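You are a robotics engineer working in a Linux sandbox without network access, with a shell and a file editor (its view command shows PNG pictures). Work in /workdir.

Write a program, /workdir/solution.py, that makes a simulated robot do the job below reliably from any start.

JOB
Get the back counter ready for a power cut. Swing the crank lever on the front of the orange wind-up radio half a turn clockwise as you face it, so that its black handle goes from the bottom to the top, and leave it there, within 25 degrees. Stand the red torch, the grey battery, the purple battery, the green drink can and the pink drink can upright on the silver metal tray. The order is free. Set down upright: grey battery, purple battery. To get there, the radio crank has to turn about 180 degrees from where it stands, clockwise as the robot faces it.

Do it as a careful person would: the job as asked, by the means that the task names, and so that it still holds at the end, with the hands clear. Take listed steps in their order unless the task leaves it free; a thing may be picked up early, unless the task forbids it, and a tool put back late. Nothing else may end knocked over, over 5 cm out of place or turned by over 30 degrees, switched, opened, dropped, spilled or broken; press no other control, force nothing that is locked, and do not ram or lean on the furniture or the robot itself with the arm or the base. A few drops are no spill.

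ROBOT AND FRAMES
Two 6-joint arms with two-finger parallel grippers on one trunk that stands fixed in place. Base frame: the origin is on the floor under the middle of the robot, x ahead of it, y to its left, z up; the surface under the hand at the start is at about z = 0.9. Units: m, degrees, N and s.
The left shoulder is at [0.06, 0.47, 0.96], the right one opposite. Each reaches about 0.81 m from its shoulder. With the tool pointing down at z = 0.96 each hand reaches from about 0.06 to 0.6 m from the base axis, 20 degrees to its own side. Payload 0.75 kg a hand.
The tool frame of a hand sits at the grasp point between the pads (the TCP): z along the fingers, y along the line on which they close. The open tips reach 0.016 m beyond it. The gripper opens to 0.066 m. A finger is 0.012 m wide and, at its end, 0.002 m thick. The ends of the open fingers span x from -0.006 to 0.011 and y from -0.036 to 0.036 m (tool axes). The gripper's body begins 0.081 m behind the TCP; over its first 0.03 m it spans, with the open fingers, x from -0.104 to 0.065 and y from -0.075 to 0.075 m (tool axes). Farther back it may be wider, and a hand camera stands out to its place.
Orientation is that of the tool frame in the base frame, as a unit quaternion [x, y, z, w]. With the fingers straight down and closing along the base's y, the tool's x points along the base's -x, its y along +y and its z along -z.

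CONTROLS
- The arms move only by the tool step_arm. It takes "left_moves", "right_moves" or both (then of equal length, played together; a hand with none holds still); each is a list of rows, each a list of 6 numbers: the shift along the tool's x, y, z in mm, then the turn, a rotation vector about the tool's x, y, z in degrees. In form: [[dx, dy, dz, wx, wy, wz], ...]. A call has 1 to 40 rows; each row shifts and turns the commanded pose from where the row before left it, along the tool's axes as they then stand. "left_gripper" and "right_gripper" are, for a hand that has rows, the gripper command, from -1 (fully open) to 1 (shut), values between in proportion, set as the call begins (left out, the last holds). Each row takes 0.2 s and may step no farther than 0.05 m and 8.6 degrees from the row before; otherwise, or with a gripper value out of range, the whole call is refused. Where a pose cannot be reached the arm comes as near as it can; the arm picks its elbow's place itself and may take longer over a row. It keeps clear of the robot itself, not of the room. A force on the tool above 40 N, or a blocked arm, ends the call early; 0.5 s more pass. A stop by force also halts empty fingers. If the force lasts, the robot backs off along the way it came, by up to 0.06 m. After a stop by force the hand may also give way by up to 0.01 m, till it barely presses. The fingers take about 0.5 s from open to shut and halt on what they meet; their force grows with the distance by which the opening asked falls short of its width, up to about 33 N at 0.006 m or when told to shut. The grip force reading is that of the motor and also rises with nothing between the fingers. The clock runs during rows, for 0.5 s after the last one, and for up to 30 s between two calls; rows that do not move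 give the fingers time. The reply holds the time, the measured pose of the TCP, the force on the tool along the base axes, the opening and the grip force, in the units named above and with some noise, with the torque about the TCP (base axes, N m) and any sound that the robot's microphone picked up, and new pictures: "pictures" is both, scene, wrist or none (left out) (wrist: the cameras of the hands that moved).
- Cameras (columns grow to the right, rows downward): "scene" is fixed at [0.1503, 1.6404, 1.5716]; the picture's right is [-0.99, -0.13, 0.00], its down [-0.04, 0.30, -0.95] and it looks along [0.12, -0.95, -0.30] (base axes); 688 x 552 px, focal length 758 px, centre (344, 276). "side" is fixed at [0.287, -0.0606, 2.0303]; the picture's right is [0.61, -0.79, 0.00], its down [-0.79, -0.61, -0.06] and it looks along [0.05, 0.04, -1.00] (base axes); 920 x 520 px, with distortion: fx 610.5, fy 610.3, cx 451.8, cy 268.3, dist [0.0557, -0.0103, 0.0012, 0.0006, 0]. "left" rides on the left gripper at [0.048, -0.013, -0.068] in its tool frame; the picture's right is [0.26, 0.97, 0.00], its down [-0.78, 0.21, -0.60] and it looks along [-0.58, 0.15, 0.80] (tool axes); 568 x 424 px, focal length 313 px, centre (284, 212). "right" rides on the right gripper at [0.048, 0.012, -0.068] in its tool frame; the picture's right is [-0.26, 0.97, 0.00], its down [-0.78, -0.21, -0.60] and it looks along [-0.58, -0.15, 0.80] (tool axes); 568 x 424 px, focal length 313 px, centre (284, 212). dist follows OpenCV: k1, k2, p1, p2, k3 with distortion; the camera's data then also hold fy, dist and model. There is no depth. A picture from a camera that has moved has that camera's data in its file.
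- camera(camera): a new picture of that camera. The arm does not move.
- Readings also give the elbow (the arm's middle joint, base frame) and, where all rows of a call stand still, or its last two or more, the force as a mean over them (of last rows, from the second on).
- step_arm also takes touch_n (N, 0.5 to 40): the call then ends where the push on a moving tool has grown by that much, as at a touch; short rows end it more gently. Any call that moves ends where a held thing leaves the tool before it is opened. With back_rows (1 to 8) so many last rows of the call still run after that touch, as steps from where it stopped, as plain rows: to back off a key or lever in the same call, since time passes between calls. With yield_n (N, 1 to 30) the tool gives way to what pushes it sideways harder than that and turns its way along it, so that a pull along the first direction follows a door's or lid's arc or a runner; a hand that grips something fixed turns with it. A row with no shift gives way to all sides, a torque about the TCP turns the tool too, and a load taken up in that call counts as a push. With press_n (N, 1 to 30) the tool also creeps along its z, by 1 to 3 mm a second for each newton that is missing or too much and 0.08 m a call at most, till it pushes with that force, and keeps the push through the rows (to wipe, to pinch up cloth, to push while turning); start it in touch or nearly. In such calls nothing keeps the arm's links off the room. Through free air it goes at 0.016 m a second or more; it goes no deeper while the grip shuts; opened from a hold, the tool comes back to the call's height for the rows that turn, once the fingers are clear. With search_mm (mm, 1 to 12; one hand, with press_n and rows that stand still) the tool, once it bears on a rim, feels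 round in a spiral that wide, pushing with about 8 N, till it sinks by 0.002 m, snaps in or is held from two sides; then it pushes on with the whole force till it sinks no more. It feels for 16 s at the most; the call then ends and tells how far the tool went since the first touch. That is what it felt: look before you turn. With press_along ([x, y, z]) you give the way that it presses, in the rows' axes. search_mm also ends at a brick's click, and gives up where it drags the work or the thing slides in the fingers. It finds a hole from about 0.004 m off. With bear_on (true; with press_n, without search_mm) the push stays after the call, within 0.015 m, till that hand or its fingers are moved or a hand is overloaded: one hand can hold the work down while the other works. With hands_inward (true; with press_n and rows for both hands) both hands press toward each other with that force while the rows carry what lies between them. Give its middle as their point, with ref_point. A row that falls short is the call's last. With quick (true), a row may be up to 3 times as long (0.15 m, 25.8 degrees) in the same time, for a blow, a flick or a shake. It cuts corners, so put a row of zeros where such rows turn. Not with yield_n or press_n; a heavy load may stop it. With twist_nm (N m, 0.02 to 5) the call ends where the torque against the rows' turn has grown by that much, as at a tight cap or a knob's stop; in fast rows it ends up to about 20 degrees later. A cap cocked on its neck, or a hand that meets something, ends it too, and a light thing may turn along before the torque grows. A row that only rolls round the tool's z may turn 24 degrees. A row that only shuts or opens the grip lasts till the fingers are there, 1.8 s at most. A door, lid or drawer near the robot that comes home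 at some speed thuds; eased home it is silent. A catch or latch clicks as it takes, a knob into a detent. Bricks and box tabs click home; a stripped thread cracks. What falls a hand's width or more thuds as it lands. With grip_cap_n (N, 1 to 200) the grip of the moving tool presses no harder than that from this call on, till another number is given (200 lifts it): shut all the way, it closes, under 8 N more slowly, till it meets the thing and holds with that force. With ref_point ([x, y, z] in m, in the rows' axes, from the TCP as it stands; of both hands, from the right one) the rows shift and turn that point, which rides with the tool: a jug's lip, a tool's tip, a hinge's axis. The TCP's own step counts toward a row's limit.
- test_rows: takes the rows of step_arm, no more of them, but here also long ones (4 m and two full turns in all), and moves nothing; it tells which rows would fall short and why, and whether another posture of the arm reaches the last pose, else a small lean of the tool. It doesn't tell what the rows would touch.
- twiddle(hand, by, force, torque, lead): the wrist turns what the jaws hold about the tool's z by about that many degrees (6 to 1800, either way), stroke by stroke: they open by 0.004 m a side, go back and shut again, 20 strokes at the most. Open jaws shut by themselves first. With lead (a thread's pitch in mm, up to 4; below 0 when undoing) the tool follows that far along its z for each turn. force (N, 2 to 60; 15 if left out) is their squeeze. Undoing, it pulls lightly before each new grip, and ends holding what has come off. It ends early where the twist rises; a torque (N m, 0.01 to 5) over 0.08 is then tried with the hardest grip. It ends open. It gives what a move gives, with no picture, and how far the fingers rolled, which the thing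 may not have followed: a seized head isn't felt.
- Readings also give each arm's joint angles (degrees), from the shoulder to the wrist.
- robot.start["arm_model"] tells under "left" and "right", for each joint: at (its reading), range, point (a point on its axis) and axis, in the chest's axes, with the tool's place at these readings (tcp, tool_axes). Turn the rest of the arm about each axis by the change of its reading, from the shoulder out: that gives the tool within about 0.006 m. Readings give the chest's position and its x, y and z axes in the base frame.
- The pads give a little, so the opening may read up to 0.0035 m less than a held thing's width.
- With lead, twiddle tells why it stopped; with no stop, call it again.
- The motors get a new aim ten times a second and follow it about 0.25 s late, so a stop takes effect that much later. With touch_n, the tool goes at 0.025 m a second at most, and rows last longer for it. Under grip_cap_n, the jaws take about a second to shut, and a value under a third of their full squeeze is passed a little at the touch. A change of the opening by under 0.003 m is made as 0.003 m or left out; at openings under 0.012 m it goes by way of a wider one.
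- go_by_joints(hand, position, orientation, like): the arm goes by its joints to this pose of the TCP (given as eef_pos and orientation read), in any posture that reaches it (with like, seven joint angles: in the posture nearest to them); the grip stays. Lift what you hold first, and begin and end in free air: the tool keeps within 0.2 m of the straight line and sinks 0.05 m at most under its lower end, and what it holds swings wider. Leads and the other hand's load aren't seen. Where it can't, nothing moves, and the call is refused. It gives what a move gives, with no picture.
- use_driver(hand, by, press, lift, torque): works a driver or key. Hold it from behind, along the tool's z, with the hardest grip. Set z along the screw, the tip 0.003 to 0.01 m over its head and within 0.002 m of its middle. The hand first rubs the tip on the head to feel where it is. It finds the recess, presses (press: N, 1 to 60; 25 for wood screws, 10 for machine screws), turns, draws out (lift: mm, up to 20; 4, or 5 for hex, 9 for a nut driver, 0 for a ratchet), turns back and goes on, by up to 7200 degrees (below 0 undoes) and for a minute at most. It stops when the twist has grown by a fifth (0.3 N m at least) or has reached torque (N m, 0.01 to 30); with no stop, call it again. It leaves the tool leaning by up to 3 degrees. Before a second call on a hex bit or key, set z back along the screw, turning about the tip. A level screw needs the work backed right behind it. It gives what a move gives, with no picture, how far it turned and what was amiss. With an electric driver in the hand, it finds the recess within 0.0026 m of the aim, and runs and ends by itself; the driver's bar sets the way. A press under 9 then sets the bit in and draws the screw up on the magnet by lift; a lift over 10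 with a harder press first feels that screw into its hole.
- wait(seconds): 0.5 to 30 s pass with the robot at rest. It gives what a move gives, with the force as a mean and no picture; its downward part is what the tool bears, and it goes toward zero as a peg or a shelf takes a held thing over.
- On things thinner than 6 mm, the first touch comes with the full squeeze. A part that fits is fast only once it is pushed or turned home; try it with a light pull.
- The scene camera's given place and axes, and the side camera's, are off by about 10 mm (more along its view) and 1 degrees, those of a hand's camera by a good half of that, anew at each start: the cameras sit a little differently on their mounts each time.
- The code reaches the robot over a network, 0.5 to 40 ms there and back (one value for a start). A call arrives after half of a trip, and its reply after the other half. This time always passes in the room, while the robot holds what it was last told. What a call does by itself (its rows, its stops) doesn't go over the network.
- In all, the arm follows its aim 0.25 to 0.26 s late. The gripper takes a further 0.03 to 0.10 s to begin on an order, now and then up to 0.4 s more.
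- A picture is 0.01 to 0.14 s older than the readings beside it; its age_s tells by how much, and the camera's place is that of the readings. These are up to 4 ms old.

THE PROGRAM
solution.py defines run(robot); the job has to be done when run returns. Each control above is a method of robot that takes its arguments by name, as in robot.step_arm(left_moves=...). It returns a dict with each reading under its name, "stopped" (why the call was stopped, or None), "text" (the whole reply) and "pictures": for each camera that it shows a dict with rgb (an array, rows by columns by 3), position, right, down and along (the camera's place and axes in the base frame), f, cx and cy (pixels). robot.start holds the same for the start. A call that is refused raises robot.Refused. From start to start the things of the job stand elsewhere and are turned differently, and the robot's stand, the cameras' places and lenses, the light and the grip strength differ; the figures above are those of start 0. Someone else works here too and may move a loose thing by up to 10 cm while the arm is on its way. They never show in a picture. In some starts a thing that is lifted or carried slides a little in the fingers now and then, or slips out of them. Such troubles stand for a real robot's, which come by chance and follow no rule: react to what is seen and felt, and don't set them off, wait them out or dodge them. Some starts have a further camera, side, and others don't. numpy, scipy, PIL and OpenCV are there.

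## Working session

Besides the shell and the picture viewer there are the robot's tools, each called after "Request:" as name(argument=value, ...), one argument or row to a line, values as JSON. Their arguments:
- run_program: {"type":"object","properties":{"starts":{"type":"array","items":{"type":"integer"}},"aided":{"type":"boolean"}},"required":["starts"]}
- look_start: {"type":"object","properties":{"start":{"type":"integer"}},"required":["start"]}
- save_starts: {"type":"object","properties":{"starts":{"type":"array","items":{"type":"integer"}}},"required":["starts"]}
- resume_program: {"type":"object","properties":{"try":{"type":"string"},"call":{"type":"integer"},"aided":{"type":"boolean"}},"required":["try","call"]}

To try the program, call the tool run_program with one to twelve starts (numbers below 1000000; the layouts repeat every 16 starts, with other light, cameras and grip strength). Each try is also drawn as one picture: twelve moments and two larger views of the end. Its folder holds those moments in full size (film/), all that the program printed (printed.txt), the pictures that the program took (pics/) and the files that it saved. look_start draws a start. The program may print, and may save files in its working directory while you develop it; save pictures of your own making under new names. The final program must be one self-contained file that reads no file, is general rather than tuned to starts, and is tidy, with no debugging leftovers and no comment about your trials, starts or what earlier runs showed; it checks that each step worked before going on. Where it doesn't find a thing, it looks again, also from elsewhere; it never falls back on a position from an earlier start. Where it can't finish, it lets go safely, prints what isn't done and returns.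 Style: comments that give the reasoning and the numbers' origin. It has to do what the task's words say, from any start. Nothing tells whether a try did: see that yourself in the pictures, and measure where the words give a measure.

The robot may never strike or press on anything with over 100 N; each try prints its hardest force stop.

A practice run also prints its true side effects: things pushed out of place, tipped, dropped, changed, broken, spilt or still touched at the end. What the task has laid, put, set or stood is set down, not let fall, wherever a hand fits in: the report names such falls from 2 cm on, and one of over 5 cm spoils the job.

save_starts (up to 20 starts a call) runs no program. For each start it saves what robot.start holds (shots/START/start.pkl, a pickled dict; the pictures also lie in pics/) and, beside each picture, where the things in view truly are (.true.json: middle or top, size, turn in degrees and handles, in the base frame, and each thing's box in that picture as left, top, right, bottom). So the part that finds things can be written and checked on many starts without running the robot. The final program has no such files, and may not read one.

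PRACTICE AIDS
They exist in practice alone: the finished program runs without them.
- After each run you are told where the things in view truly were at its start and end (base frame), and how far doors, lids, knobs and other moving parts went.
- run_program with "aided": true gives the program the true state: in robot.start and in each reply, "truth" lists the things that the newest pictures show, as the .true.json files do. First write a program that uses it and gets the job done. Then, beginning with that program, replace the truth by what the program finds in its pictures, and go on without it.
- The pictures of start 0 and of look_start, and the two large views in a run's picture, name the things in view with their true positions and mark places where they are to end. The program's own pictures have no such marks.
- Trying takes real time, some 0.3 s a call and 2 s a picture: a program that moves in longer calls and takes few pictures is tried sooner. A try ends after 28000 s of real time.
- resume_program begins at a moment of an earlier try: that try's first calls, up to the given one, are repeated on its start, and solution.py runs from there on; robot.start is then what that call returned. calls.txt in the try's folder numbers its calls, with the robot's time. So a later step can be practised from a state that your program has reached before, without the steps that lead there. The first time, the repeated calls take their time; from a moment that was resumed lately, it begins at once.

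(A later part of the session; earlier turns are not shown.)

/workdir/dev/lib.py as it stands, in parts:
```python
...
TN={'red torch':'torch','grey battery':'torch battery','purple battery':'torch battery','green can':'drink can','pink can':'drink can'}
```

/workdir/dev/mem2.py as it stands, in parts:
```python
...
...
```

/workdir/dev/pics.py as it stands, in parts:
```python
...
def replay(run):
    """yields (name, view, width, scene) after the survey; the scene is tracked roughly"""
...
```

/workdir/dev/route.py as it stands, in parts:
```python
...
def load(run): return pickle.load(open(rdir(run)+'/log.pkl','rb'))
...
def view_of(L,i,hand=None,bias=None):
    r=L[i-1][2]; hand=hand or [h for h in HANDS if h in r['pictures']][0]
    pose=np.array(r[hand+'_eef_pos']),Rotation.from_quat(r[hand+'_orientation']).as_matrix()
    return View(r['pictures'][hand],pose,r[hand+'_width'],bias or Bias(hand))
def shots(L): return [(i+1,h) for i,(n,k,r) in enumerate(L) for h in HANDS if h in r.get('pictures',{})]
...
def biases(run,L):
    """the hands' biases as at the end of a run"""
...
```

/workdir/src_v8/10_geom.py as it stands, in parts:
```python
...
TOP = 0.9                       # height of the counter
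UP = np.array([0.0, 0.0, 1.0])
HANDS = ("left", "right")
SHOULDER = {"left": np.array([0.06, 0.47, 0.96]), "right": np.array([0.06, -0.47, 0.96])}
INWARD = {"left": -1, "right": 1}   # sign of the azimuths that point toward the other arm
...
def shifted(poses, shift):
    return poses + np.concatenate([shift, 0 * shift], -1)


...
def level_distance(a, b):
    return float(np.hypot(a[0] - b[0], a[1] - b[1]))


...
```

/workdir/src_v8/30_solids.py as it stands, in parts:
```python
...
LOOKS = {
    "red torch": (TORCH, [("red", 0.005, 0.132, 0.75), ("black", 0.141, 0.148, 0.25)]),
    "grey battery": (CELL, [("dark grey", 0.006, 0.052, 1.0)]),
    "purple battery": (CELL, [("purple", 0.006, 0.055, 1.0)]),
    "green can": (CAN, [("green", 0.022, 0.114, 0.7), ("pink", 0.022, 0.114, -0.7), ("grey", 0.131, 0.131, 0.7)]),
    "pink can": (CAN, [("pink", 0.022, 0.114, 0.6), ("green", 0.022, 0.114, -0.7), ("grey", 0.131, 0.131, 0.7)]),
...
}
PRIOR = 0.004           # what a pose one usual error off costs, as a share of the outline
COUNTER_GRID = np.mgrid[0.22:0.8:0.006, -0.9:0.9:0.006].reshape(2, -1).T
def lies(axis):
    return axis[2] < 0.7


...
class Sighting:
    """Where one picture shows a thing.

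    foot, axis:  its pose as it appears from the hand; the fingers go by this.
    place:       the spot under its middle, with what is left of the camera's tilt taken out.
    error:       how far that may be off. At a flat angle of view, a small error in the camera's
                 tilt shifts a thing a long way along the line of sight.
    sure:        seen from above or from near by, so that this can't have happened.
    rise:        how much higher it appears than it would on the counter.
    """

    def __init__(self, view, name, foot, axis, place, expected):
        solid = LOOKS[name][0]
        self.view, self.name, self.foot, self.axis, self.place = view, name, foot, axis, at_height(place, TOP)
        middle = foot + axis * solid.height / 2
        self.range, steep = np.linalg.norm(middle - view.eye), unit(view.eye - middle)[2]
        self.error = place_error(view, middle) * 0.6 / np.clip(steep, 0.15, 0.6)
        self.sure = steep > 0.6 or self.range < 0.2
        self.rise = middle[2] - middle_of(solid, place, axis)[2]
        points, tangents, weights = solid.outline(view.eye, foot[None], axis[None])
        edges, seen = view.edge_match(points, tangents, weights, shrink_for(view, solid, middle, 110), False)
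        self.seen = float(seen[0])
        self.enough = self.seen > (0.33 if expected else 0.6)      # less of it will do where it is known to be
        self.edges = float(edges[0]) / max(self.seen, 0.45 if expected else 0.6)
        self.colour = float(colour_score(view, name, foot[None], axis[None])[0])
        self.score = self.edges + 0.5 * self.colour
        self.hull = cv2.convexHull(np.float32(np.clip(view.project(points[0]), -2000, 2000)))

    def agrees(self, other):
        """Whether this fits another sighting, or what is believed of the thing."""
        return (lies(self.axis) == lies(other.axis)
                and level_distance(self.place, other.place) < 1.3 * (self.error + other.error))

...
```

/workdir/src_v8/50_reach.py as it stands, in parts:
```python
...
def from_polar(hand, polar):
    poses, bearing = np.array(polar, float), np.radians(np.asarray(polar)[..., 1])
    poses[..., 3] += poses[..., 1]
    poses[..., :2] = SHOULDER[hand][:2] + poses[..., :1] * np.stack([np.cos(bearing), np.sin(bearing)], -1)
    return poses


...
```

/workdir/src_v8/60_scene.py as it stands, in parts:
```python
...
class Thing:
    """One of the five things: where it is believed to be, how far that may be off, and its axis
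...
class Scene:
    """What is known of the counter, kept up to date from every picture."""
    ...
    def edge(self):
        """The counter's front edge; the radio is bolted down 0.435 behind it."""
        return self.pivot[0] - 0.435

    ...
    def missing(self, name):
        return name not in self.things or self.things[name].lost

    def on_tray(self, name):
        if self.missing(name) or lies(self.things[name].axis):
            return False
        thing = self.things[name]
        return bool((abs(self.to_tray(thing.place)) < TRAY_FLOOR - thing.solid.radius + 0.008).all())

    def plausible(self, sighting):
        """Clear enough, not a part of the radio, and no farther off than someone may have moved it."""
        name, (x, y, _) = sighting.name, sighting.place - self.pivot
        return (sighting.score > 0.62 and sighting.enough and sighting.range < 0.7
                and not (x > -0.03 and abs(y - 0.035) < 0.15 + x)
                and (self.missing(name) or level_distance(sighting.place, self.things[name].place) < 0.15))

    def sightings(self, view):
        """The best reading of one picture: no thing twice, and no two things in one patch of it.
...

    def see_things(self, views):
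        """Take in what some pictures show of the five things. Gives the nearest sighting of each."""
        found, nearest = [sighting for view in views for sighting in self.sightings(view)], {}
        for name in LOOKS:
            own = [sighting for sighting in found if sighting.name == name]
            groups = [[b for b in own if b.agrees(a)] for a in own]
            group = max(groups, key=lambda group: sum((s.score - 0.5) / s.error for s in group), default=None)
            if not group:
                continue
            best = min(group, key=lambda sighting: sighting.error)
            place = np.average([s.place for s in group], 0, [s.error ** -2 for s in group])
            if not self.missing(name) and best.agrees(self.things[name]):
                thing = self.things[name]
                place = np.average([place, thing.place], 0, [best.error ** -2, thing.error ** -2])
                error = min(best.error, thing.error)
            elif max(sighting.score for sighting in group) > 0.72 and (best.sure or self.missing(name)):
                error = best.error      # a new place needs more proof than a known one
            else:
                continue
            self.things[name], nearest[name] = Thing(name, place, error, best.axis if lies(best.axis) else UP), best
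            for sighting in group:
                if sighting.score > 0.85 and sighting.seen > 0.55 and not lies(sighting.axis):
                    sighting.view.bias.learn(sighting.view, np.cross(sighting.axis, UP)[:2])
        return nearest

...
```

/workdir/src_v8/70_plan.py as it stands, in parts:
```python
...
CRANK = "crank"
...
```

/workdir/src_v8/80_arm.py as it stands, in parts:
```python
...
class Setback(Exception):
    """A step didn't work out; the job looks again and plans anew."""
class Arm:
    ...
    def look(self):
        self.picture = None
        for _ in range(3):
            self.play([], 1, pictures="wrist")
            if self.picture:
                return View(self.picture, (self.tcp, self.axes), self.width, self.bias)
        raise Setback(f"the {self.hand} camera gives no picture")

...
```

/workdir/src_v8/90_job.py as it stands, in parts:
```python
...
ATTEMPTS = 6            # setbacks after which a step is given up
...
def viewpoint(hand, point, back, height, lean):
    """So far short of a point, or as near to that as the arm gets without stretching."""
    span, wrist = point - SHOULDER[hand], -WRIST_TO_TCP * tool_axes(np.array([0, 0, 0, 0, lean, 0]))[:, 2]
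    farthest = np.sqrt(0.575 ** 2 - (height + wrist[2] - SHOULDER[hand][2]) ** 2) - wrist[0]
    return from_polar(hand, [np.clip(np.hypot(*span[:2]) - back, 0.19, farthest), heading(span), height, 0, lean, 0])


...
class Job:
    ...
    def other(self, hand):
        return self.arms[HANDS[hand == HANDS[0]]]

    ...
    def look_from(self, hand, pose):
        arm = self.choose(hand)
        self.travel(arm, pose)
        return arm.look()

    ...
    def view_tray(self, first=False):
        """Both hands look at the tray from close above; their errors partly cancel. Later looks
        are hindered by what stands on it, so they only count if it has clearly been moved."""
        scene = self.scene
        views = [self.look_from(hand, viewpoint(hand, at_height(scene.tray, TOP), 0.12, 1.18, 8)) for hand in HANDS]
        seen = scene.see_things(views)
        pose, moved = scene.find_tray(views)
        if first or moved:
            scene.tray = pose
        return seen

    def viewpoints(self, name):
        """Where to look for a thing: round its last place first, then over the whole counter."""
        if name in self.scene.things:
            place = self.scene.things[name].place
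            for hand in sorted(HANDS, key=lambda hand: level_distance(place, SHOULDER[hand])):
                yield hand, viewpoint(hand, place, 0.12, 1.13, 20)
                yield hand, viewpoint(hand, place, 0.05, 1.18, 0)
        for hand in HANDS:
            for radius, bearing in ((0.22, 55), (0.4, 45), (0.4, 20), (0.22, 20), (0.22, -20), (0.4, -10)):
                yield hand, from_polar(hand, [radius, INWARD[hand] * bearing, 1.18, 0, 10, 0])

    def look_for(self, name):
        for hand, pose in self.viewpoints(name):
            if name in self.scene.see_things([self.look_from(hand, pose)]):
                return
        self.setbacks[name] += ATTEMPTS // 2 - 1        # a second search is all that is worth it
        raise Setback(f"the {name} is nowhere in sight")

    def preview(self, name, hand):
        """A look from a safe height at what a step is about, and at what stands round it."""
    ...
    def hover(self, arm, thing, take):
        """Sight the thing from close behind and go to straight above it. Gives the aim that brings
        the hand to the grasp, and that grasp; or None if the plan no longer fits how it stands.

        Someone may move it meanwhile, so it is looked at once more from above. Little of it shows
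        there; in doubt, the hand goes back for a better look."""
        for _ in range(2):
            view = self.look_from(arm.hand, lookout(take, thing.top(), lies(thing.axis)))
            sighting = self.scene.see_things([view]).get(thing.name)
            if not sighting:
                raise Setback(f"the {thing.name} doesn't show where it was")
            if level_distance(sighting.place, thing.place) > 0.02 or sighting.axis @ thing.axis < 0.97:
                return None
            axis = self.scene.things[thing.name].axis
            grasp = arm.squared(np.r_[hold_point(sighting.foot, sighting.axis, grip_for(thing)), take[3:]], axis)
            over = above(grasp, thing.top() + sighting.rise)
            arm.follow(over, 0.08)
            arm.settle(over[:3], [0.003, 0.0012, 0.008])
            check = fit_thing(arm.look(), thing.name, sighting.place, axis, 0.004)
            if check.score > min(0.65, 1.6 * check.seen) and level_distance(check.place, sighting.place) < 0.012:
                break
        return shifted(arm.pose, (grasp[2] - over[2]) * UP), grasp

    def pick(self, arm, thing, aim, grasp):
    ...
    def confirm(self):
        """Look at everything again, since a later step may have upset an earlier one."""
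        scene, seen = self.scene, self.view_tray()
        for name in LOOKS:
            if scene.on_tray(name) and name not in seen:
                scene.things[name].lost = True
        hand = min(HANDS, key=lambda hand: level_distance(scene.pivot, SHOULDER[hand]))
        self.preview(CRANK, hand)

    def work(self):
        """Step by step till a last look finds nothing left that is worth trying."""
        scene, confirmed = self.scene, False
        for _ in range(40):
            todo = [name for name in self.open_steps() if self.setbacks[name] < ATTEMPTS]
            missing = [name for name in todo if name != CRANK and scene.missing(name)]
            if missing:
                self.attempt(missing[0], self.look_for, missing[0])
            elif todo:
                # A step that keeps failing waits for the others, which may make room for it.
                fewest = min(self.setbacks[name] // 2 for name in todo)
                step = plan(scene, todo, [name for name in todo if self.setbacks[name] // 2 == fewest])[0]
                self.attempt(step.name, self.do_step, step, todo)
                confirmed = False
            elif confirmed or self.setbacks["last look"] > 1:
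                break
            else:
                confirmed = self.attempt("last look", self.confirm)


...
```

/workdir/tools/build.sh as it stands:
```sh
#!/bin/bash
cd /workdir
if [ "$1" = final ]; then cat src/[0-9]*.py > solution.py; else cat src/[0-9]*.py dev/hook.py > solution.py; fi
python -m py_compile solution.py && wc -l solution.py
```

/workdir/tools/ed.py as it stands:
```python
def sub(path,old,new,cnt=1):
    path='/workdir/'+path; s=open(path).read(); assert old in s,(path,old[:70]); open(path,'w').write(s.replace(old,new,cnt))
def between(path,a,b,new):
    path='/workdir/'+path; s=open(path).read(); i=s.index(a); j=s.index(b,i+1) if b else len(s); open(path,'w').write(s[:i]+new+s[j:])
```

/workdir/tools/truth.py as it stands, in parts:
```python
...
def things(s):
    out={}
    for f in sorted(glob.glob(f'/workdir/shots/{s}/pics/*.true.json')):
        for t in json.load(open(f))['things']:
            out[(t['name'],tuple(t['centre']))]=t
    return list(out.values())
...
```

```bash
cd /workdir && PYTHONPATH=tools python - <<'E'
from ed import *
sub('src/30_solids.py','''    rise:        how much higher it appears than it would on the counter.
''','''    rise:        how much higher it appears than it would on the counter.
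    clear:       good enough to be believed without any other. The tray, the radio's grille and the
                 floor are grey as well, so the grey battery must show more of its outline than they do.
''')
sub('src/30_solids.py','''        self.score = self.edges + 0.5 * self.colour
''','''        self.score = self.edges + 0.5 * self.colour
        self.clear = self.score > 0.72 and (name != "grey battery" or self.edges > 0.44)
''')
sub('src/60_scene.py','''        """Clear enough, not a part of the radio, and no farther off than someone may have moved it."""
        name, (x, y, _) = sighting.name, sighting.place - self.pivot
        return (sighting.score > 0.62 and sighting.enough and sighting.range < 0.7
''','''        """A fair match, on the counter, not a part of the radio, and no farther off than someone may
        have moved it."""
        name, (x, y, _) = sighting.name, sighting.place - self.pivot
        return (sighting.score > 0.62 and sighting.enough and sighting.range < 0.7 and sighting.place[0] > self.edge()
''')
between('src/60_scene.py','''    def see_things(self, views):''','''            self.things[name], nearest[name] =''','''    def proven(self, group, best):
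        """A new place needs more proof than a known one, and a fall has to show in two pictures."""
        if not any(sighting.clear for sighting in group):
            return False
        return (len(group) > 1 or not lies(best.axis)) if self.missing(best.name) else best.sure

    def see_things(self, views):
        """Take in what some pictures show of the five things. Gives the nearest sighting of each."""
        def support(group):     # rims, tags and half-hidden things can pass for one that lies
            return sum((s.score - (0.7 if lies(s.axis) else 0.5)) / s.error for s in group)

        found, nearest = [sighting for view in views for sighting in self.sightings(view)], {}
        for name in LOOKS:
            own = [sighting for sighting in found if sighting.name == name]
            group = max(([b for b in own if b.agrees(a)] for a in own), key=support, default=None)
            if not group:
                continue
            best = min(group, key=lambda sighting: sighting.error)
            place = np.average([s.place for s in group], 0, [s.error ** -2 for s in group])
            if not self.missing(name) and best.agrees(self.things[name]):
                thing = self.things[name]
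                place = np.average([place, thing.place], 0, [best.error ** -2, thing.error ** -2])
                error = min(best.error, thing.error)
            elif self.proven(group, best):
                error = best.error
            else:
                continue
''')
between('src/90_job.py','''    def viewpoints(self, name):''','''        self.setbacks[name] += ATTEMPTS // 2 - 1''','''    def viewpoints(self, name):
        """Where to look for a thing, in sets that are weighed together, as one view may have it hidden
        and show a look-alike: both hands round its last place, then each over its half of the counter."""
        if name in self.scene.things:
            place = self.scene.things[name].place
            hands = sorted(HANDS, key=lambda hand: -level_distance(place, SHOULDER[hand]))
            yield [(hand, viewpoint(hand, place, *way)) for hand in hands for way in ((0.05, 1.18, 0), (0.12, 1.13, 20))]
        for hand in HANDS:
            yield [(hand, from_polar(hand, [radius, INWARD[hand] * bearing, 1.18, 0, 10, 0]))
                   for radius, bearing in ((0.22, 55), (0.4, 45), (0.4, 20), (0.22, 20), (0.22, -20), (0.4, -10))]

    def look_for(self, name):
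        for poses in self.viewpoints(name):
            if name in self.scene.see_things([self.look_from(hand, pose) for hand, pose in poses]):
                return
''')
sub('src/90_job.py','''        there; in doubt, the hand goes back for a better look."""''','''        there; in doubt, the hand goes back for a better look, which then has to be clear."""''')
sub('src/90_job.py','''                break
        return shifted(arm.pose, (grasp[2] - over[2]) * UP), grasp''','''                break
        else:
            if not sighting.clear:
                raise Setback(f"the {thing.name} doesn't show under the hand")
        return shifted(arm.pose, (grasp[2] - over[2]) * UP), grasp''')
between('src/90_job.py','''        scene, seen = self.scene, self.view_tray()''','''    def work(self):''','''        scene = self.scene
        self.preview(CRANK, min(HANDS, key=lambda hand: level_distance(scene.pivot, SHOULDER[hand])))
        seen = self.view_tray()
        for name in LOOKS:
            if scene.on_tray(name) and name not in seen:
                scene.things[name].lost = True

''')
E
cat tools/ed.py; diff -r src_v8 src
```

```text
def sub(path,old,new,cnt=1):
    path='/workdir/'+path; s=open(path).read(); assert old in s,(path,old[:70]); open(path,'w').write(s.replace(old,new,cnt))
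def between(path,a,b,new):
    path='/workdir/'+path; s=open(path).read(); i=s.index(a); j=s.index(b,i+1) if b else len(s); open(path,'w').write(s[:i]+new+s[j:])
diff -r src_v8/30_solids.py src/30_solids.py
151a152,153
>     clear:       good enough to be believed without any other. The tray, the radio's grille and the
>                  floor are grey as well, so the grey battery must show more of its outline than they do.
168a171
>         self.clear = self.score > 0.72 and (name != "grey battery" or self.edges > 0.44)
diff -r src_v8/60_scene.py src/60_scene.py
91c91,92
<         """Clear enough, not a part of the radio, and no farther off than someone may have moved it."""
---
>         """A fair match, on the counter, not a part of the radio, and no farther off than someone may
>         have moved it."""
93c94
<         return (sighting.score > 0.62 and sighting.enough and sighting.range < 0.7
---
>         return (sighting.score > 0.62 and sighting.enough and sighting.range < 0.7 and sighting.place[0] > self.edge()
115a117,122
>     def proven(self, group, best):
>         """A new place needs more proof than a known one, and a fall has to show in two pictures."""
>         if not any(sighting.clear for sighting in group):
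>             return False
>         return (len(group) > 1 or not lies(best.axis)) if self.missing(best.name) else best.sure
> 
117a125,127
>         def support(group):     # rims, tags and half-hidden things can pass for one that lies
>             return sum((s.score - (0.7 if lies(s.axis) else 0.5)) / s.error for s in group)
> 
121,122c131
<             groups = [[b for b in own if b.agrees(a)] for a in own]
<             group = max(groups, key=lambda group: sum((s.score - 0.5) / s.error for s in group), default=None)
---
>             group = max(([b for b in own if b.agrees(a)] for a in own), key=support, default=None)
131,132c140,141
<             elif max(sighting.score for sighting in group) > 0.72 and (best.sure or self.missing(name)):
<                 error = best.error      # a new place needs more proof than a known one
---
>             elif self.proven(group, best):
>                 error = best.error
diff -r src_v8/90_job.py src/90_job.py
174c174,175
<         """Where to look for a thing: round its last place first, then over the whole counter."""
---
>         """Where to look for a thing, in sets that are weighed together, as one view may have it hidden
>         and show a look-alike: both hands round its last place, then each over its half of the counter."""
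177,179c178,179
<             for hand in sorted(HANDS, key=lambda hand: level_distance(place, SHOULDER[hand])):
<                 yield hand, viewpoint(hand, place, 0.12, 1.13, 20)
<                 yield hand, viewpoint(hand, place, 0.05, 1.18, 0)
---
>             hands = sorted(HANDS, key=lambda hand: -level_distance(place, SHOULDER[hand]))
>             yield [(hand, viewpoint(hand, place, *way)) for hand in hands for way in ((0.05, 1.18, 0), (0.12, 1.13, 20))]
181,182c181,182
<             for radius, bearing in ((0.22, 55), (0.4, 45), (0.4, 20), (0.22, 20), (0.22, -20), (0.4, -10)):
<                 yield hand, from_polar(hand, [radius, INWARD[hand] * bearing, 1.18, 0, 10, 0])
---
>             yield [(hand, from_polar(hand, [radius, INWARD[hand] * bearing, 1.18, 0, 10, 0]))
>                    for radius, bearing in ((0.22, 55), (0.4, 45), (0.4, 20), (0.22, 20), (0.22, -20), (0.4, -10))]
185,186c185,186
<         for hand, pose in self.viewpoints(name):
<             if name in self.scene.see_things([self.look_from(hand, pose)]):
---
>         for poses in self.viewpoints(name):
>             if name in self.scene.see_things([self.look_from(hand, pose) for hand, pose in poses]):
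309c309
<         there; in doubt, the hand goes back for a better look."""
---
>         there; in doubt, the hand goes back for a better look, which then has to be clear."""
324a325,327
>         else:
>             if not sighting.clear:
>                 raise Setback(f"the {thing.name} doesn't show under the hand")
438c441,443
<         scene, seen = self.scene, self.view_tray()
---
>         scene = self.scene
>         self.preview(CRANK, min(HANDS, key=lambda hand: level_distance(scene.pivot, SHOULDER[hand])))
>         seen = self.view_tray()
442,443d446
<         hand = min(HANDS, key=lambda hand: level_distance(scene.pivot, SHOULDER[hand]))
<         self.preview(CRANK, hand)
```

```bash
cd /workdir && export OMP_NUM_THREADS=1 OPENBLAS_NUM_THREADS=1; PYTHONPATH=tools python - <<'E'
from ed import *
sub('src/60_scene.py','''        """A fair match, on the counter, not a part of the radio, and no farther off than someone may
        have moved it."""''','''        """A fair match, not a part of the radio, and no farther off than someone may have moved it."""''')
sub('src/60_scene.py',' and sighting.place[0] > self.edge()','')
sub('src/90_job.py','''        scene = self.scene
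        self.preview(CRANK, min(HANDS, key=lambda hand: level_distance(scene.pivot, SHOULDER[hand])))
        seen = self.view_tray()
''','''        scene, seen = self.scene, self.view_tray()
        self.preview(CRANK, min(HANDS, key=lambda hand: level_distance(scene.pivot, SHOULDER[hand])))
''')
sub('src/90_job.py','''            hands = sorted(HANDS, key=lambda hand: -level_distance(place, SHOULDER[hand]))
            yield [(hand, viewpoint(hand, place, *way)) for hand in hands for way in ((0.05, 1.18, 0), (0.12, 1.13, 20))]
''','''            yield [(hand, viewpoint(hand, place, back, height, lean))
                   for hand in sorted(HANDS, key=lambda hand: -level_distance(place, SHOULDER[hand]))
                   for back, height, lean in ((0.05, 1.18, 0), (0.12, 1.13, 20))]
''')
E
cd dev; cat > q2.py <<'E'
from route import *
CASES=[('023_start45','red torch',(.375,.186),(.484,.116),(36,38,40)),('023_start45','pink can',(.58,.13),(.611,.148),(76,78,80)),('023_start45','grey battery',(.512,-.176),(.51,-.218),(100,102,104,138)),('023_start45','green can',(.502,.227),(.372,.222),(123,125,127,129)),
('023_start46','green can',(.383,.443),(.332,.413),(53,55,57,59))]
for run,name,last,true,idx in CASES:
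    L=load(run); B=biases(run,L); S=dict(shots(L))
    sc=Scene(); sc.pivot=np.array([.725,.1,.985]); sc.things[name]=Thing(name,np.r_[last,TOP],.03); sc.things[name].lost=True
    V=[view_of(L,i,S[i],B[S[i]]) for i in idx if i in S]
    print(name,[[(round(g.score,2),lies(g.axis)) for g in sc.sightings(v) if g.name==name] for v in V])
    g=sc.see_things(V).get(name); print('   ->',g and (sc.things[name].place[:2]-true,g.axis))
E
python q2.py
cat > q3.py <<'E'
from pics import *
for run in sys.argv[1:]:
    k=int(run.split('start')[1])%16
    T=[t for f in glob.glob('/workdir/shots/%d/pics/*.true.json'%k) for t in (lambda x:x if isinstance(x,list) else x['things'])(json.load(open(f)))]
    n,v,w,scene=next(replay(run))
    print(run,{n[:6]:(round(1000*min([level_distance(t['centre'],scene.things[n].place) for t in T if t['name']==TN[n]] or [9])) if n in scene.things else None) for n in LOOKS},flush=True)
E
python q3.py $(cd ../runs; ls -d 031_*) > /tmp/a.txt & python q3.py $(cd ../runs; ls -d 032_*); wait; cat /tmp/a.txt
```

```text
red torch [[(1.03, np.True_)], [(1.01, np.True_)], [(0.62, np.True_)]]
   -> (array([0.022, 0.016]), array([-0.19 , -0.981,  0.041]))
pink can [[(0.82, np.True_)], [(0.75, np.True_)], [(0.82, np.True_)]]
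   -> (array([ 0.002, -0.001]), array([ 0.645,  0.764, -0.021]))
grey battery [[(1.07, np.True_)], [(1.0, np.True_)], [(1.15, np.True_)], []]
   -> (array([0.004, 0.005]), array([-0.421, -0.905, -0.054]))
green can [[], [], [], [(0.76, np.True_)]]
   -> None
green can [[], [], []]
   -> None
032_start124 {'red to': 8, 'grey b': 8, 'purple': 19, 'green ': 3, 'pink c': 9}
032_start125 {'red to': 11, 'grey b': 6, 'purple': 14, 'green ': 4, 'pink c': 2}
032_start126 {'red to': 14, 'grey b': 7, 'purple': 14, 'green ': 5, 'pink c': 3}
032_start127 {'red to': 8, 'grey b': 4, 'purple': 16, 'green ': 5, 'pink c': 4}
032_start129 {'red to': 11, 'grey b': 3, 'purple': 7, 'green ': 5, 'pink c': 11}
032_start130 {'red to': 7, 'grey b': 11, 'purple': 10, 'green ': 9, 'pink c': 6}
032_start133 {'red to': 1, 'grey b': 6, 'purple': 12, 'green ': 17, 'pink c': 9}
032_start135 {'red to': 3, 'grey b': 7, 'purple': 5, 'green ': 18, 'pink c': 6}
032_start138 {'red to': 8, 'grey b': 6, 'purple': 11, 'green ': 5, 'pink c': 2}
032_start139 {'red to': 10, 'grey b': 13, 'purple': 2, 'green ': 5, 'pink c': 2}
032_start141 {'red to': 15, 'grey b': 6, 'purple': 24, 'green ': 8, 'pink c': 4}
032_start143 {'red to': 8, 'grey b': 10, 'purple': 20, 'green ': 5, 'pink c': 6}
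031_start112 {'red to': 3, 'grey b': 3, 'purple': 9, 'green ': 4, 'pink c': 6}
031_start113 {'red to': 11, 'grey b': 7, 'purple': 8, 'green ': 5, 'pink c': 12}
031_start114 {'red to': 10, 'grey b': 11, 'purple': 10, 'green ': 8, 'pink c': 5}
031_start115 {'red to': 2, 'grey b': 9, 'purple': 10, 'green ': 5, 'pink c': 10}
031_start116 {'red to': 8, 'grey b': 6, 'purple': 9, 'green ': 6, 'pink c': 2}
031_start117 {'red to': 7, 'grey b': 17, 'purple': 24, 'green ': 14, 'pink c': 14}
031_start118 {'red to': 7, 'grey b': 4, 'purple': 20, 'green ': 7, 'pink c': 11}
031_start119 {'red to': 4, 'grey b': 4, 'purple': 2, 'green ': 3, 'pink c': 6}
031_start120 {'red to': 7, 'grey b': 22, 'purple': 8, 'green ': 4, 'pink c': 2}
031_start121 {'red to': 14, 'grey b': 14, 'purple': 13, 'green ': 7, 'pink c': 10}
031_start122 {'red to': 9, 'grey b': 7, 'purple': 10, 'green ': 4, 'pink c': 4}
031_start123 {'red to': 10, 'grey b': 8, 'purple': 4, 'green ': 6, 'pink c': 2}
```

```bash
cd /workdir && export OMP_NUM_THREADS=1 OPENBLAS_NUM_THREADS=1; PYTHONPATH=tools python - <<'E'
from ed import *
sub('src/30_solids.py','''    clear:       good enough to be believed without any other. The tray, the radio's grille and the
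                 floor are grey as well, so the grey battery must show more of its outline than they do.
''','''    clear:       good enough to be believed on its own.
''')
sub('src/30_solids.py','''        self.clear = self.score > 0.72 and (name != "grey battery" or self.edges > 0.44)
''','''        least_score, least_edges = PROOF.get((name, lies(axis)), USUAL_PROOF)
        self.clear = self.score > least_score and self.edges > least_edges
''')
sub('src/30_solids.py','''PRIOR = 0.004 ''','''# The score, and the share of its outline, that a sighting needs to be believed on its own. By name and
# whether it lies, they are set above what a look-alike reaches: the radio's grille for a grey battery that
# stands, the tray's rim and the key tags for one that lies, and the basket's side for a torch that lies.
USUAL_PROOF = 0.72, 0.24
PROOF = {("grey battery", False): (0.72, 0.44), ("grey battery", True): (0.92, 0.5), ("red torch", True): (0.84, 0.5)}
PRIOR = 0.004 ''')
between('src/60_scene.py','''    def proven(self''','''    def see_things''','')
sub('src/60_scene.py','''            own = [sighting for sighting in found if sighting.name == name]
            group = max(([b for b in own if b.agrees(a)] for a in own), key=support, default=None)
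''','''            own = [sighting for sighting in found if sighting.name == name]
            groups = [[b for b in own if b.agrees(a)] for a in own if a.clear or not self.missing(name)]
            group = max(groups, key=support, default=None)
''')
sub('src/60_scene.py','''            elif self.proven(group, best):
                error = best.error
''','''            elif any(sighting.clear for sighting in group) and (best.sure or self.missing(name)):
                error = best.error      # a new place needs more proof than a known one
''')
E
awk 'length>120{print FILENAME": "FNR}' src/*.py; cd dev; python q2.py; python - <<'E'
import pickle,glob
A=[e for f in glob.glob('ph_?.pkl') for e in pickle.load(open(f,'rb'))]
P={("grey battery", False): (0.72, 0.44), ("grey battery", True): (0.92, 0.5), ("red torch", True): (0.84, 0.5)}
L=[e for e in A if e['axis'][2]<.7 and e['score']>.72]
K=[e for e in L if all(a>b for a,b in zip((e['score'],e['edges']),P.get((e['name'],True),(.72,.24))))]
print(len(L),len(K),[(e['run'][-3:],e['n'][:3],e['name'][:6],round(e['score'],2)) for e in K])
E
cat > q4.py <<'E'
from pics import *
V={}
for n,v,w,scene in replay('032_start129'):
    if n[:3] in('278','281','283','285','300','302'): V[n[:3]]=v
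    if n[:3]=='302': break
for name,p in(('grey battery',(.377,-.178)),('purple battery',(.564,-.162)),('red torch',(.463,-.106)),('green can',(.367,-.079)),('pink can',(.551,-.031))): scene.things[name]=Thing(name,np.r_[p,TOP],.01)
for S in(['283'],['283','285','300'],['278','281','283','285','300','302']):
    scene.things['grey battery']=t=Thing('grey battery',np.r_[.377,-.178,TOP],.03); t.lost=True
    print(S,'grey battery' in scene.see_things([V[k] for k in S]),scene.things['grey battery'].place)
E
python q4.py; cd ..; tools/build.sh final
```

```text
red torch [[(1.03, np.True_)], [(1.01, np.True_)], [(0.62, np.True_)]]
   -> (array([0.022, 0.016]), array([-0.19 , -0.981,  0.041]))
pink can [[(0.82, np.True_)], [(0.75, np.True_)], [(0.82, np.True_)]]
   -> (array([ 0.002, -0.001]), array([ 0.645,  0.764, -0.021]))
grey battery [[(1.07, np.True_)], [(1.0, np.True_)], [(1.15, np.True_)], []]
   -> (array([0.004, 0.005]), array([-0.421, -0.905, -0.054]))
green can [[], [], [], [(0.76, np.True_)]]
   -> (array([ 0.017, -0.013]), array([-0.348,  0.929,  0.124]))
green can [[], [], []]
   -> None
102 13 [('129', '143', 'pink c', 1.04), ('124', '283', 'pink c', 0.79), ('133', '110', 'purple', 0.85), ('133', '269', 'purple', 0.95), ('133', '269', 'pink c', 0.85), ('135', '121', 'purple', 0.85), ('135', '177', 'green ', 0.73), ('139', '134', 'grey b', 0.93), ('143', '113', 'purple', 0.76), ('117', '112', 'purple', 0.9), ('118', '238', 'green ', 0.74), ('118', '307', 'purple', 0.98), ('123', '301', 'green ', 0.85)]
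['283'] False [ 0.377 -0.178  0.9  ]
['283', '285', '300'] False [ 0.377 -0.178  0.9  ]
['278', '281', '283', '285', '300', '302'] True [ 0.382 -0.179  0.9  ]
1938 solution.py
```

Request:
run_program(
  starts=[129,126,141],
)

```text
start 129: the program ran to its end; ended at 516 s after 253 calls; force stops 0; side effects: none; picture: runs/033_start129/film.png
truly, at the start (base frame, m): radio crank middle [0.708, -0.16, 0.961], turned to 0.0 degrees (shut 0.0, open 360.0); torch battery middle [0.499, -0.315, 0.93], turned 85.0 degrees; baking tray middle [0.462, -0.105, 0.909], turned 3.0 degrees; torch middle [0.362, -0.361, 0.975], turned 51.0 degrees; torch battery middle [0.56, -0.293, 0.93], turned -6.0 degrees; drink can middle [0.393, 0.206, 0.967], turned -157.0 degrees; drink can middle [0.559, 0.103, 0.967], turned -95.0 degrees; pod key middle [0.615, 0.237, 0.904], turned -72.0 degrees; pod key middle [0.615, 0.294, 0.904], turned -78.0 degrees; wind-up radio power switch middle [0.72, -0.05, 1.035], turned to 0.0 degrees (shut 0.0, open 90.0)
truly, at the end (base frame, m): radio crank middle [0.708, -0.16, 1.009], turned to 180.6 degrees (shut 0.0, open 360.0); torch battery middle [0.572, -0.16, 0.934], turned 151.0 degrees; baking tray middle [0.462, -0.105, 0.909], turned 3.0 degrees; torch middle [0.467, -0.106, 0.979], turned 74.0 degrees; torch battery middle [0.383, -0.179, 0.934], turned 3.0 degrees; drink can middle [0.37, -0.077, 0.971], turned 166.0 degrees; drink can middle [0.549, -0.022, 0.971], turned -88.0 degrees
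truly, parts that move: radio crank turns from 0 (shut) to 360 (open) degrees: 0 at the start, 0 to 180.6 on the way, 180.6 at the end; wind-up radio power switch turns from 0 (shut) to 90 (open) degrees: 0 at the start, 0 to 0 on the way, 0 at the end; pod key cabinet door turns from 0 (shut) to 105 (open) degrees: 0 at the start, 0 to 0 on the way, 0 at the end
Done: the crank is at the top and the things are on the tray.

start 126: the program ran to its end; ended at 528 s after 246 calls; force stops 0; side effects: none; picture: runs/033_start126/film.png
truly, at the start (base frame, m): radio crank middle [0.657, 0.14, 0.961], turned to 0.0 degrees (shut 0.0, open 360.0); torch battery middle [0.566, -0.308, 0.93], turned 165.0 degrees; baking tray middle [0.44, 0.099, 0.909], turned 149.0 degrees; torch middle [0.411, -0.17, 0.975], turned -66.0 degrees; torch battery middle [0.483, -0.176, 0.93], turned 82.0 degrees; drink can middle [0.37, 0.519, 0.967], turned -3.0 degrees; drink can middle [0.547, 0.45, 0.967], turned 97.0 degrees; wind-up radio power switch middle [0.67, 0.25, 1.035], turned to 0.0 degrees (shut 0.0, open 90.0)
truly, at the end (base frame, m): radio crank middle [0.657, 0.14, 1.009], turned to 180.1 degrees (shut 0.0, open 360.0); torch battery middle [0.494, -0.003, 0.934], turned -85.0 degrees; baking tray middle [0.44, 0.099, 0.909], turned 149.0 degrees; torch middle [0.308, 0.101, 0.979], turned -39.0 degrees; torch battery middle [0.414, 0.042, 0.934], turned 119.0 degrees; drink can middle [0.401, 0.169, 0.971], turned -53.0 degrees; drink can middle [0.511, 0.106, 0.971], turned 60.0 degrees
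truly, parts that move: radio crank turns from 0 (shut) to 360 (open) degrees: 0 at the start, 0 to 180.1 on the way, 180.1 at the end; wind-up radio power switch turns from 0 (shut) to 90 (open) degrees: 0 at the start, 0 to 0 on the way, 0 at the end; pod key cabinet door turns from 0 (shut) to 105 (open) degrees: 0 at the start, 0 to 0 on the way, 0 at the end
Done: the crank is at the top and the things are on the tray.

start 141: the program ran to its end; ended at 699 s after 323 calls; force stops 2, the hardest at 40 N; side effects: none; picture: runs/033_start141/film.png
truly, at the start (base frame, m): radio crank middle [0.707, 0.09, 0.961], turned to 0.0 degrees (shut 0.0, open 360.0); torch battery middle [0.55, -0.272, 0.93], turned -109.0 degrees; baking tray middle [0.486, 0.162, 0.909], turned 19.0 degrees; torch middle [0.511, -0.193, 0.975], turned -20.0 degrees; torch battery middle [0.59, -0.151, 0.93], turned -27.0 degrees; drink can middle [0.358, 0.552, 0.967], turned 108.0 degrees; drink can middle [0.414, 0.413, 0.967], turned -176.0 degrees; wind-up radio power switch middle [0.72, 0.2, 1.035], turned to 0.0 degrees (shut 0.0, open 90.0)
truly, at the end (base frame, m): radio crank middle [0.707, 0.088, 1.009], turned to 183.7 degrees (shut 0.0, open 360.0); torch battery middle [0.393, 0.052, 0.934], turned -72.0 degrees; baking tray middle [0.486, 0.162, 0.909], turned 19.0 degrees; torch middle [0.36, 0.134, 0.979], turned -31.0 degrees; torch battery middle [0.558, 0.105, 0.934], turned 170.0 degrees; drink can middle [0.454, 0.225, 0.971], turned 46.0 degrees; drink can middle [0.58, 0.235, 0.971], turned 139.0 degrees
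truly, parts that move: radio crank turns from 0 (shut) to 360 (open) degrees: 0 at the start, 0 to 183.7 on the way, 183.7 at the end; wind-up radio power switch turns from 0 (shut) to 90 (open) degrees: 0 at the start, 0 to 0 on the way, 0 at the end
Setback (purple battery): stopped in row 7 (right hand): the held thing left the tool; the commanded pose is now the measured one
The purple battery has slid 27 mm in the fingers.
The green can has slid 6 mm in the fingers.
Done: the crank is at the top and the things are on the tray.
```

View /workdir/runs/033_start141/film.png

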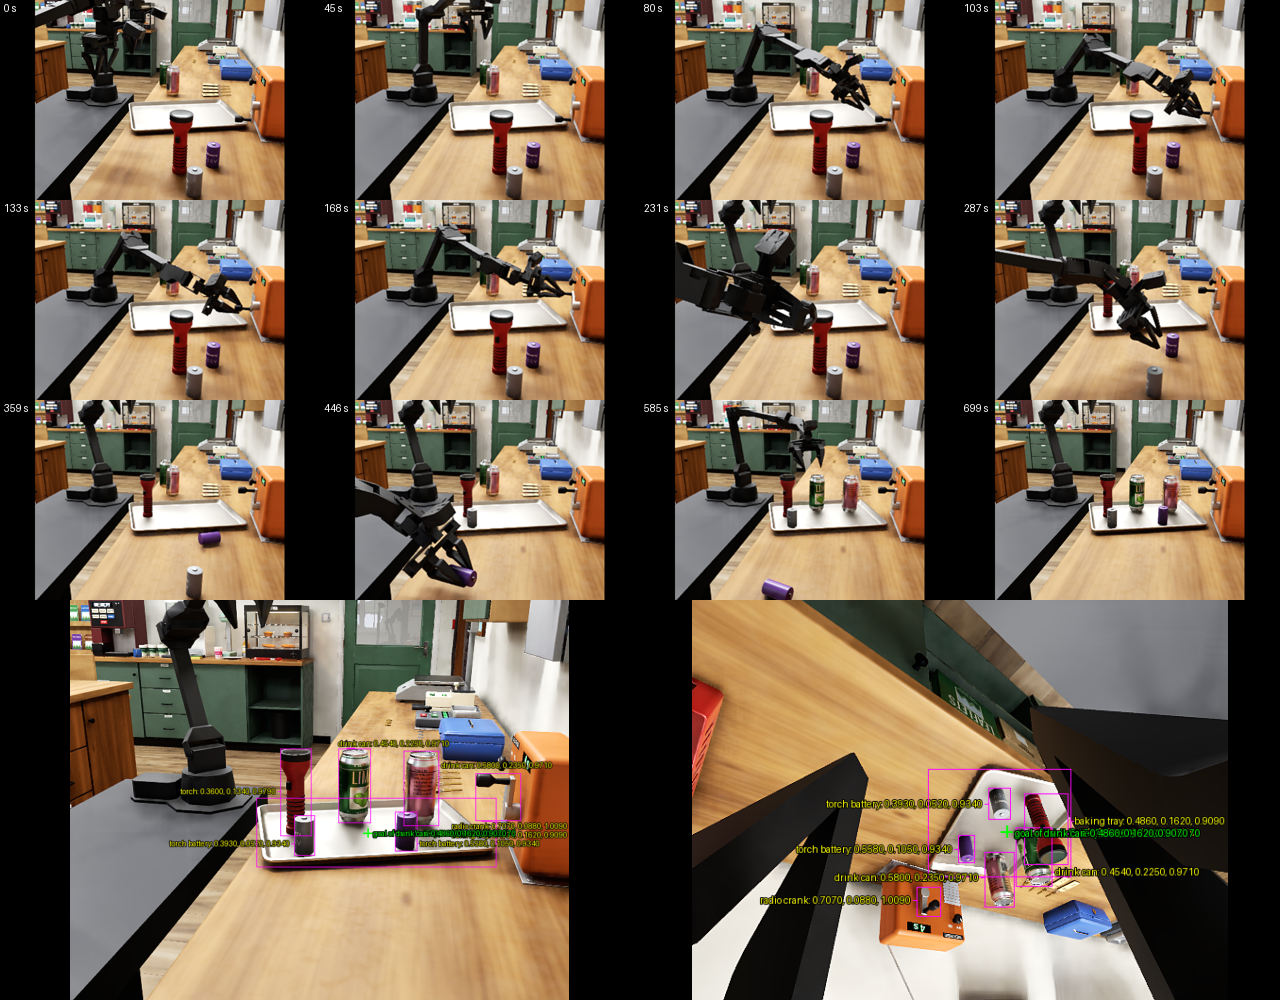

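```bash
cd /workdir && cp -r src src_v9 && ls runs/033_start141/pics | grep png | tr '\n' ' '|sed 's/.png//g'; cat > tools/pm.py <<'E'
import cv2,numpy as np,glob,sys
run,a,b=sys.argv[1],int(sys.argv[2]),int(sys.argv[3]); ims=[]
for f in sorted(glob.glob(f'/workdir/runs/{run}/pics/*t.png')):
    n=f.split('/')[-1][:-4]
    if a<=int(n[:3])<=b:
        im=cv2.resize(cv2.imread(f),(380,284)); cv2.putText(im,n,(5,20),0,0.7,(0,255,0),2); ims.append(im)
ims+=[0*ims[0]]*(-len(ims)%5)
cv2.imwrite('/workdir/view/a.png',np.vstack([np.hstack(ims[i:i+5]) for i in range(0,len(ims),5)]))
E
python tools/pm.py 033_start141 140 215
```

```text
000_left 000_right 000_scene 000_side 001_left 002_left 004_left 005_right 007_right 008_right 013_left 017_right 021_left 026_left 029_left 063_left 065_left 082_left 084_left 099_left 101_left 116_left 120_right 124_right 127_right 130_right 133_right 135_right 137_right 139_left 149_right 152_right 155_right 158_right 161_right 166_right 169_right 172_right 174_right 182_right 184_right 188_left 190_left 194_right 197_right 200_right 204_right 207_right 209_right 211_right 212_left 224_right 226_right 230_right 232_right 235_right 238_right 242_right 244_right 245_left 257_right 261_left 264_left 267_left 270_left 273_left 275_left 277_left 278_right 291_left 293_left 296_left 300_left 303_left 306_left 308_left 310_left 311_right 324_left 327_right 330_right 332_right 335_right 339_right 342_right 344_right 345_left 358_right 361_left 364_right 368_left 
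```

View /workdir/view/a.png

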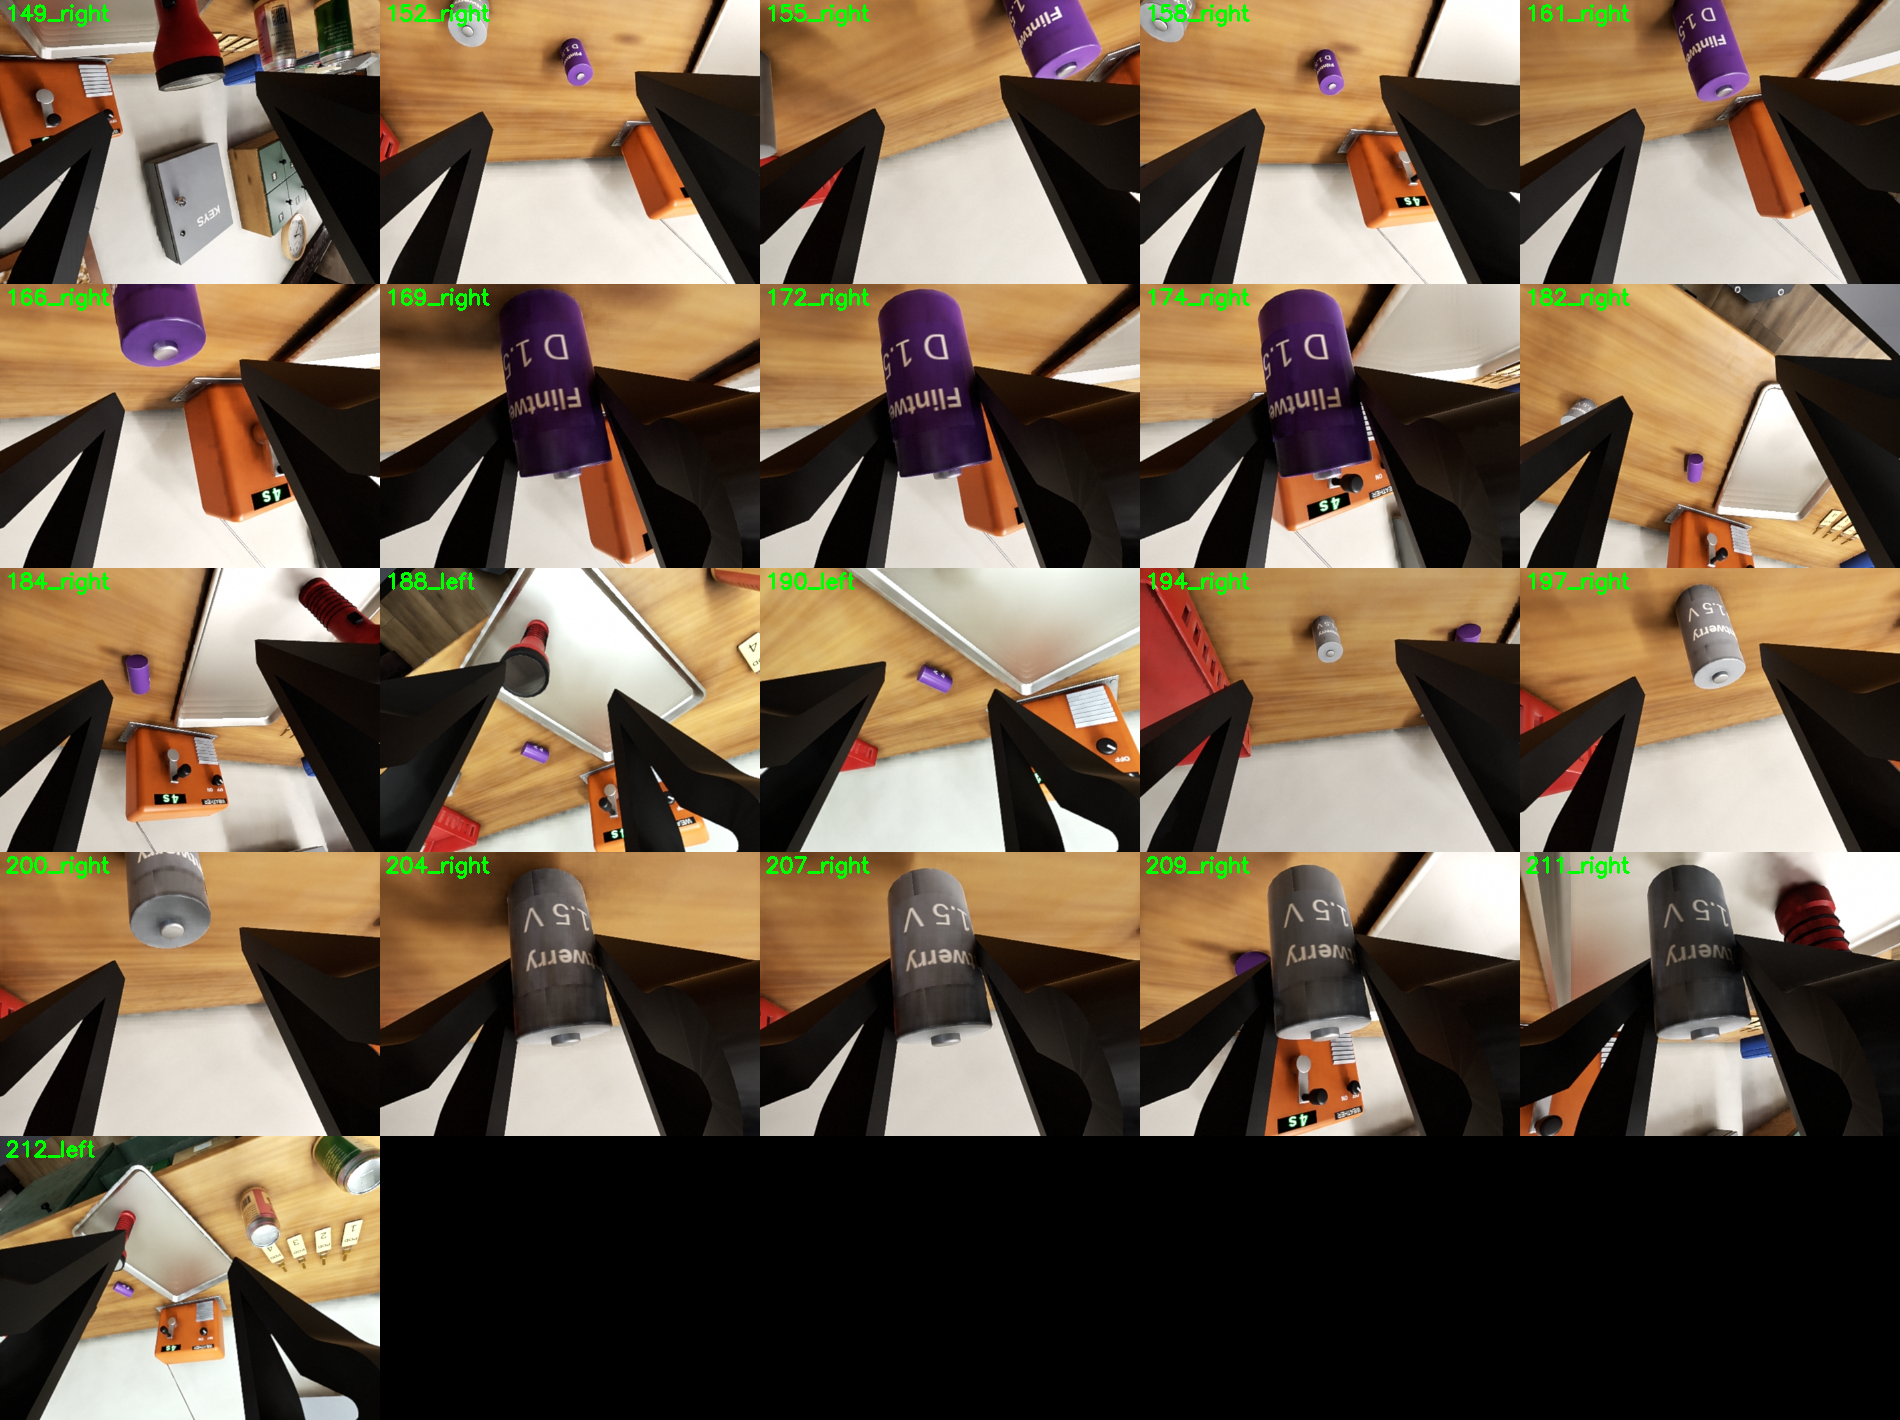

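```bash
cd /workdir && python tools/pm.py 033_start141 226 257; cp view/a.png view/b.png; python tools/pm.py 033_start141 327 368
```

```text
(no output)
```

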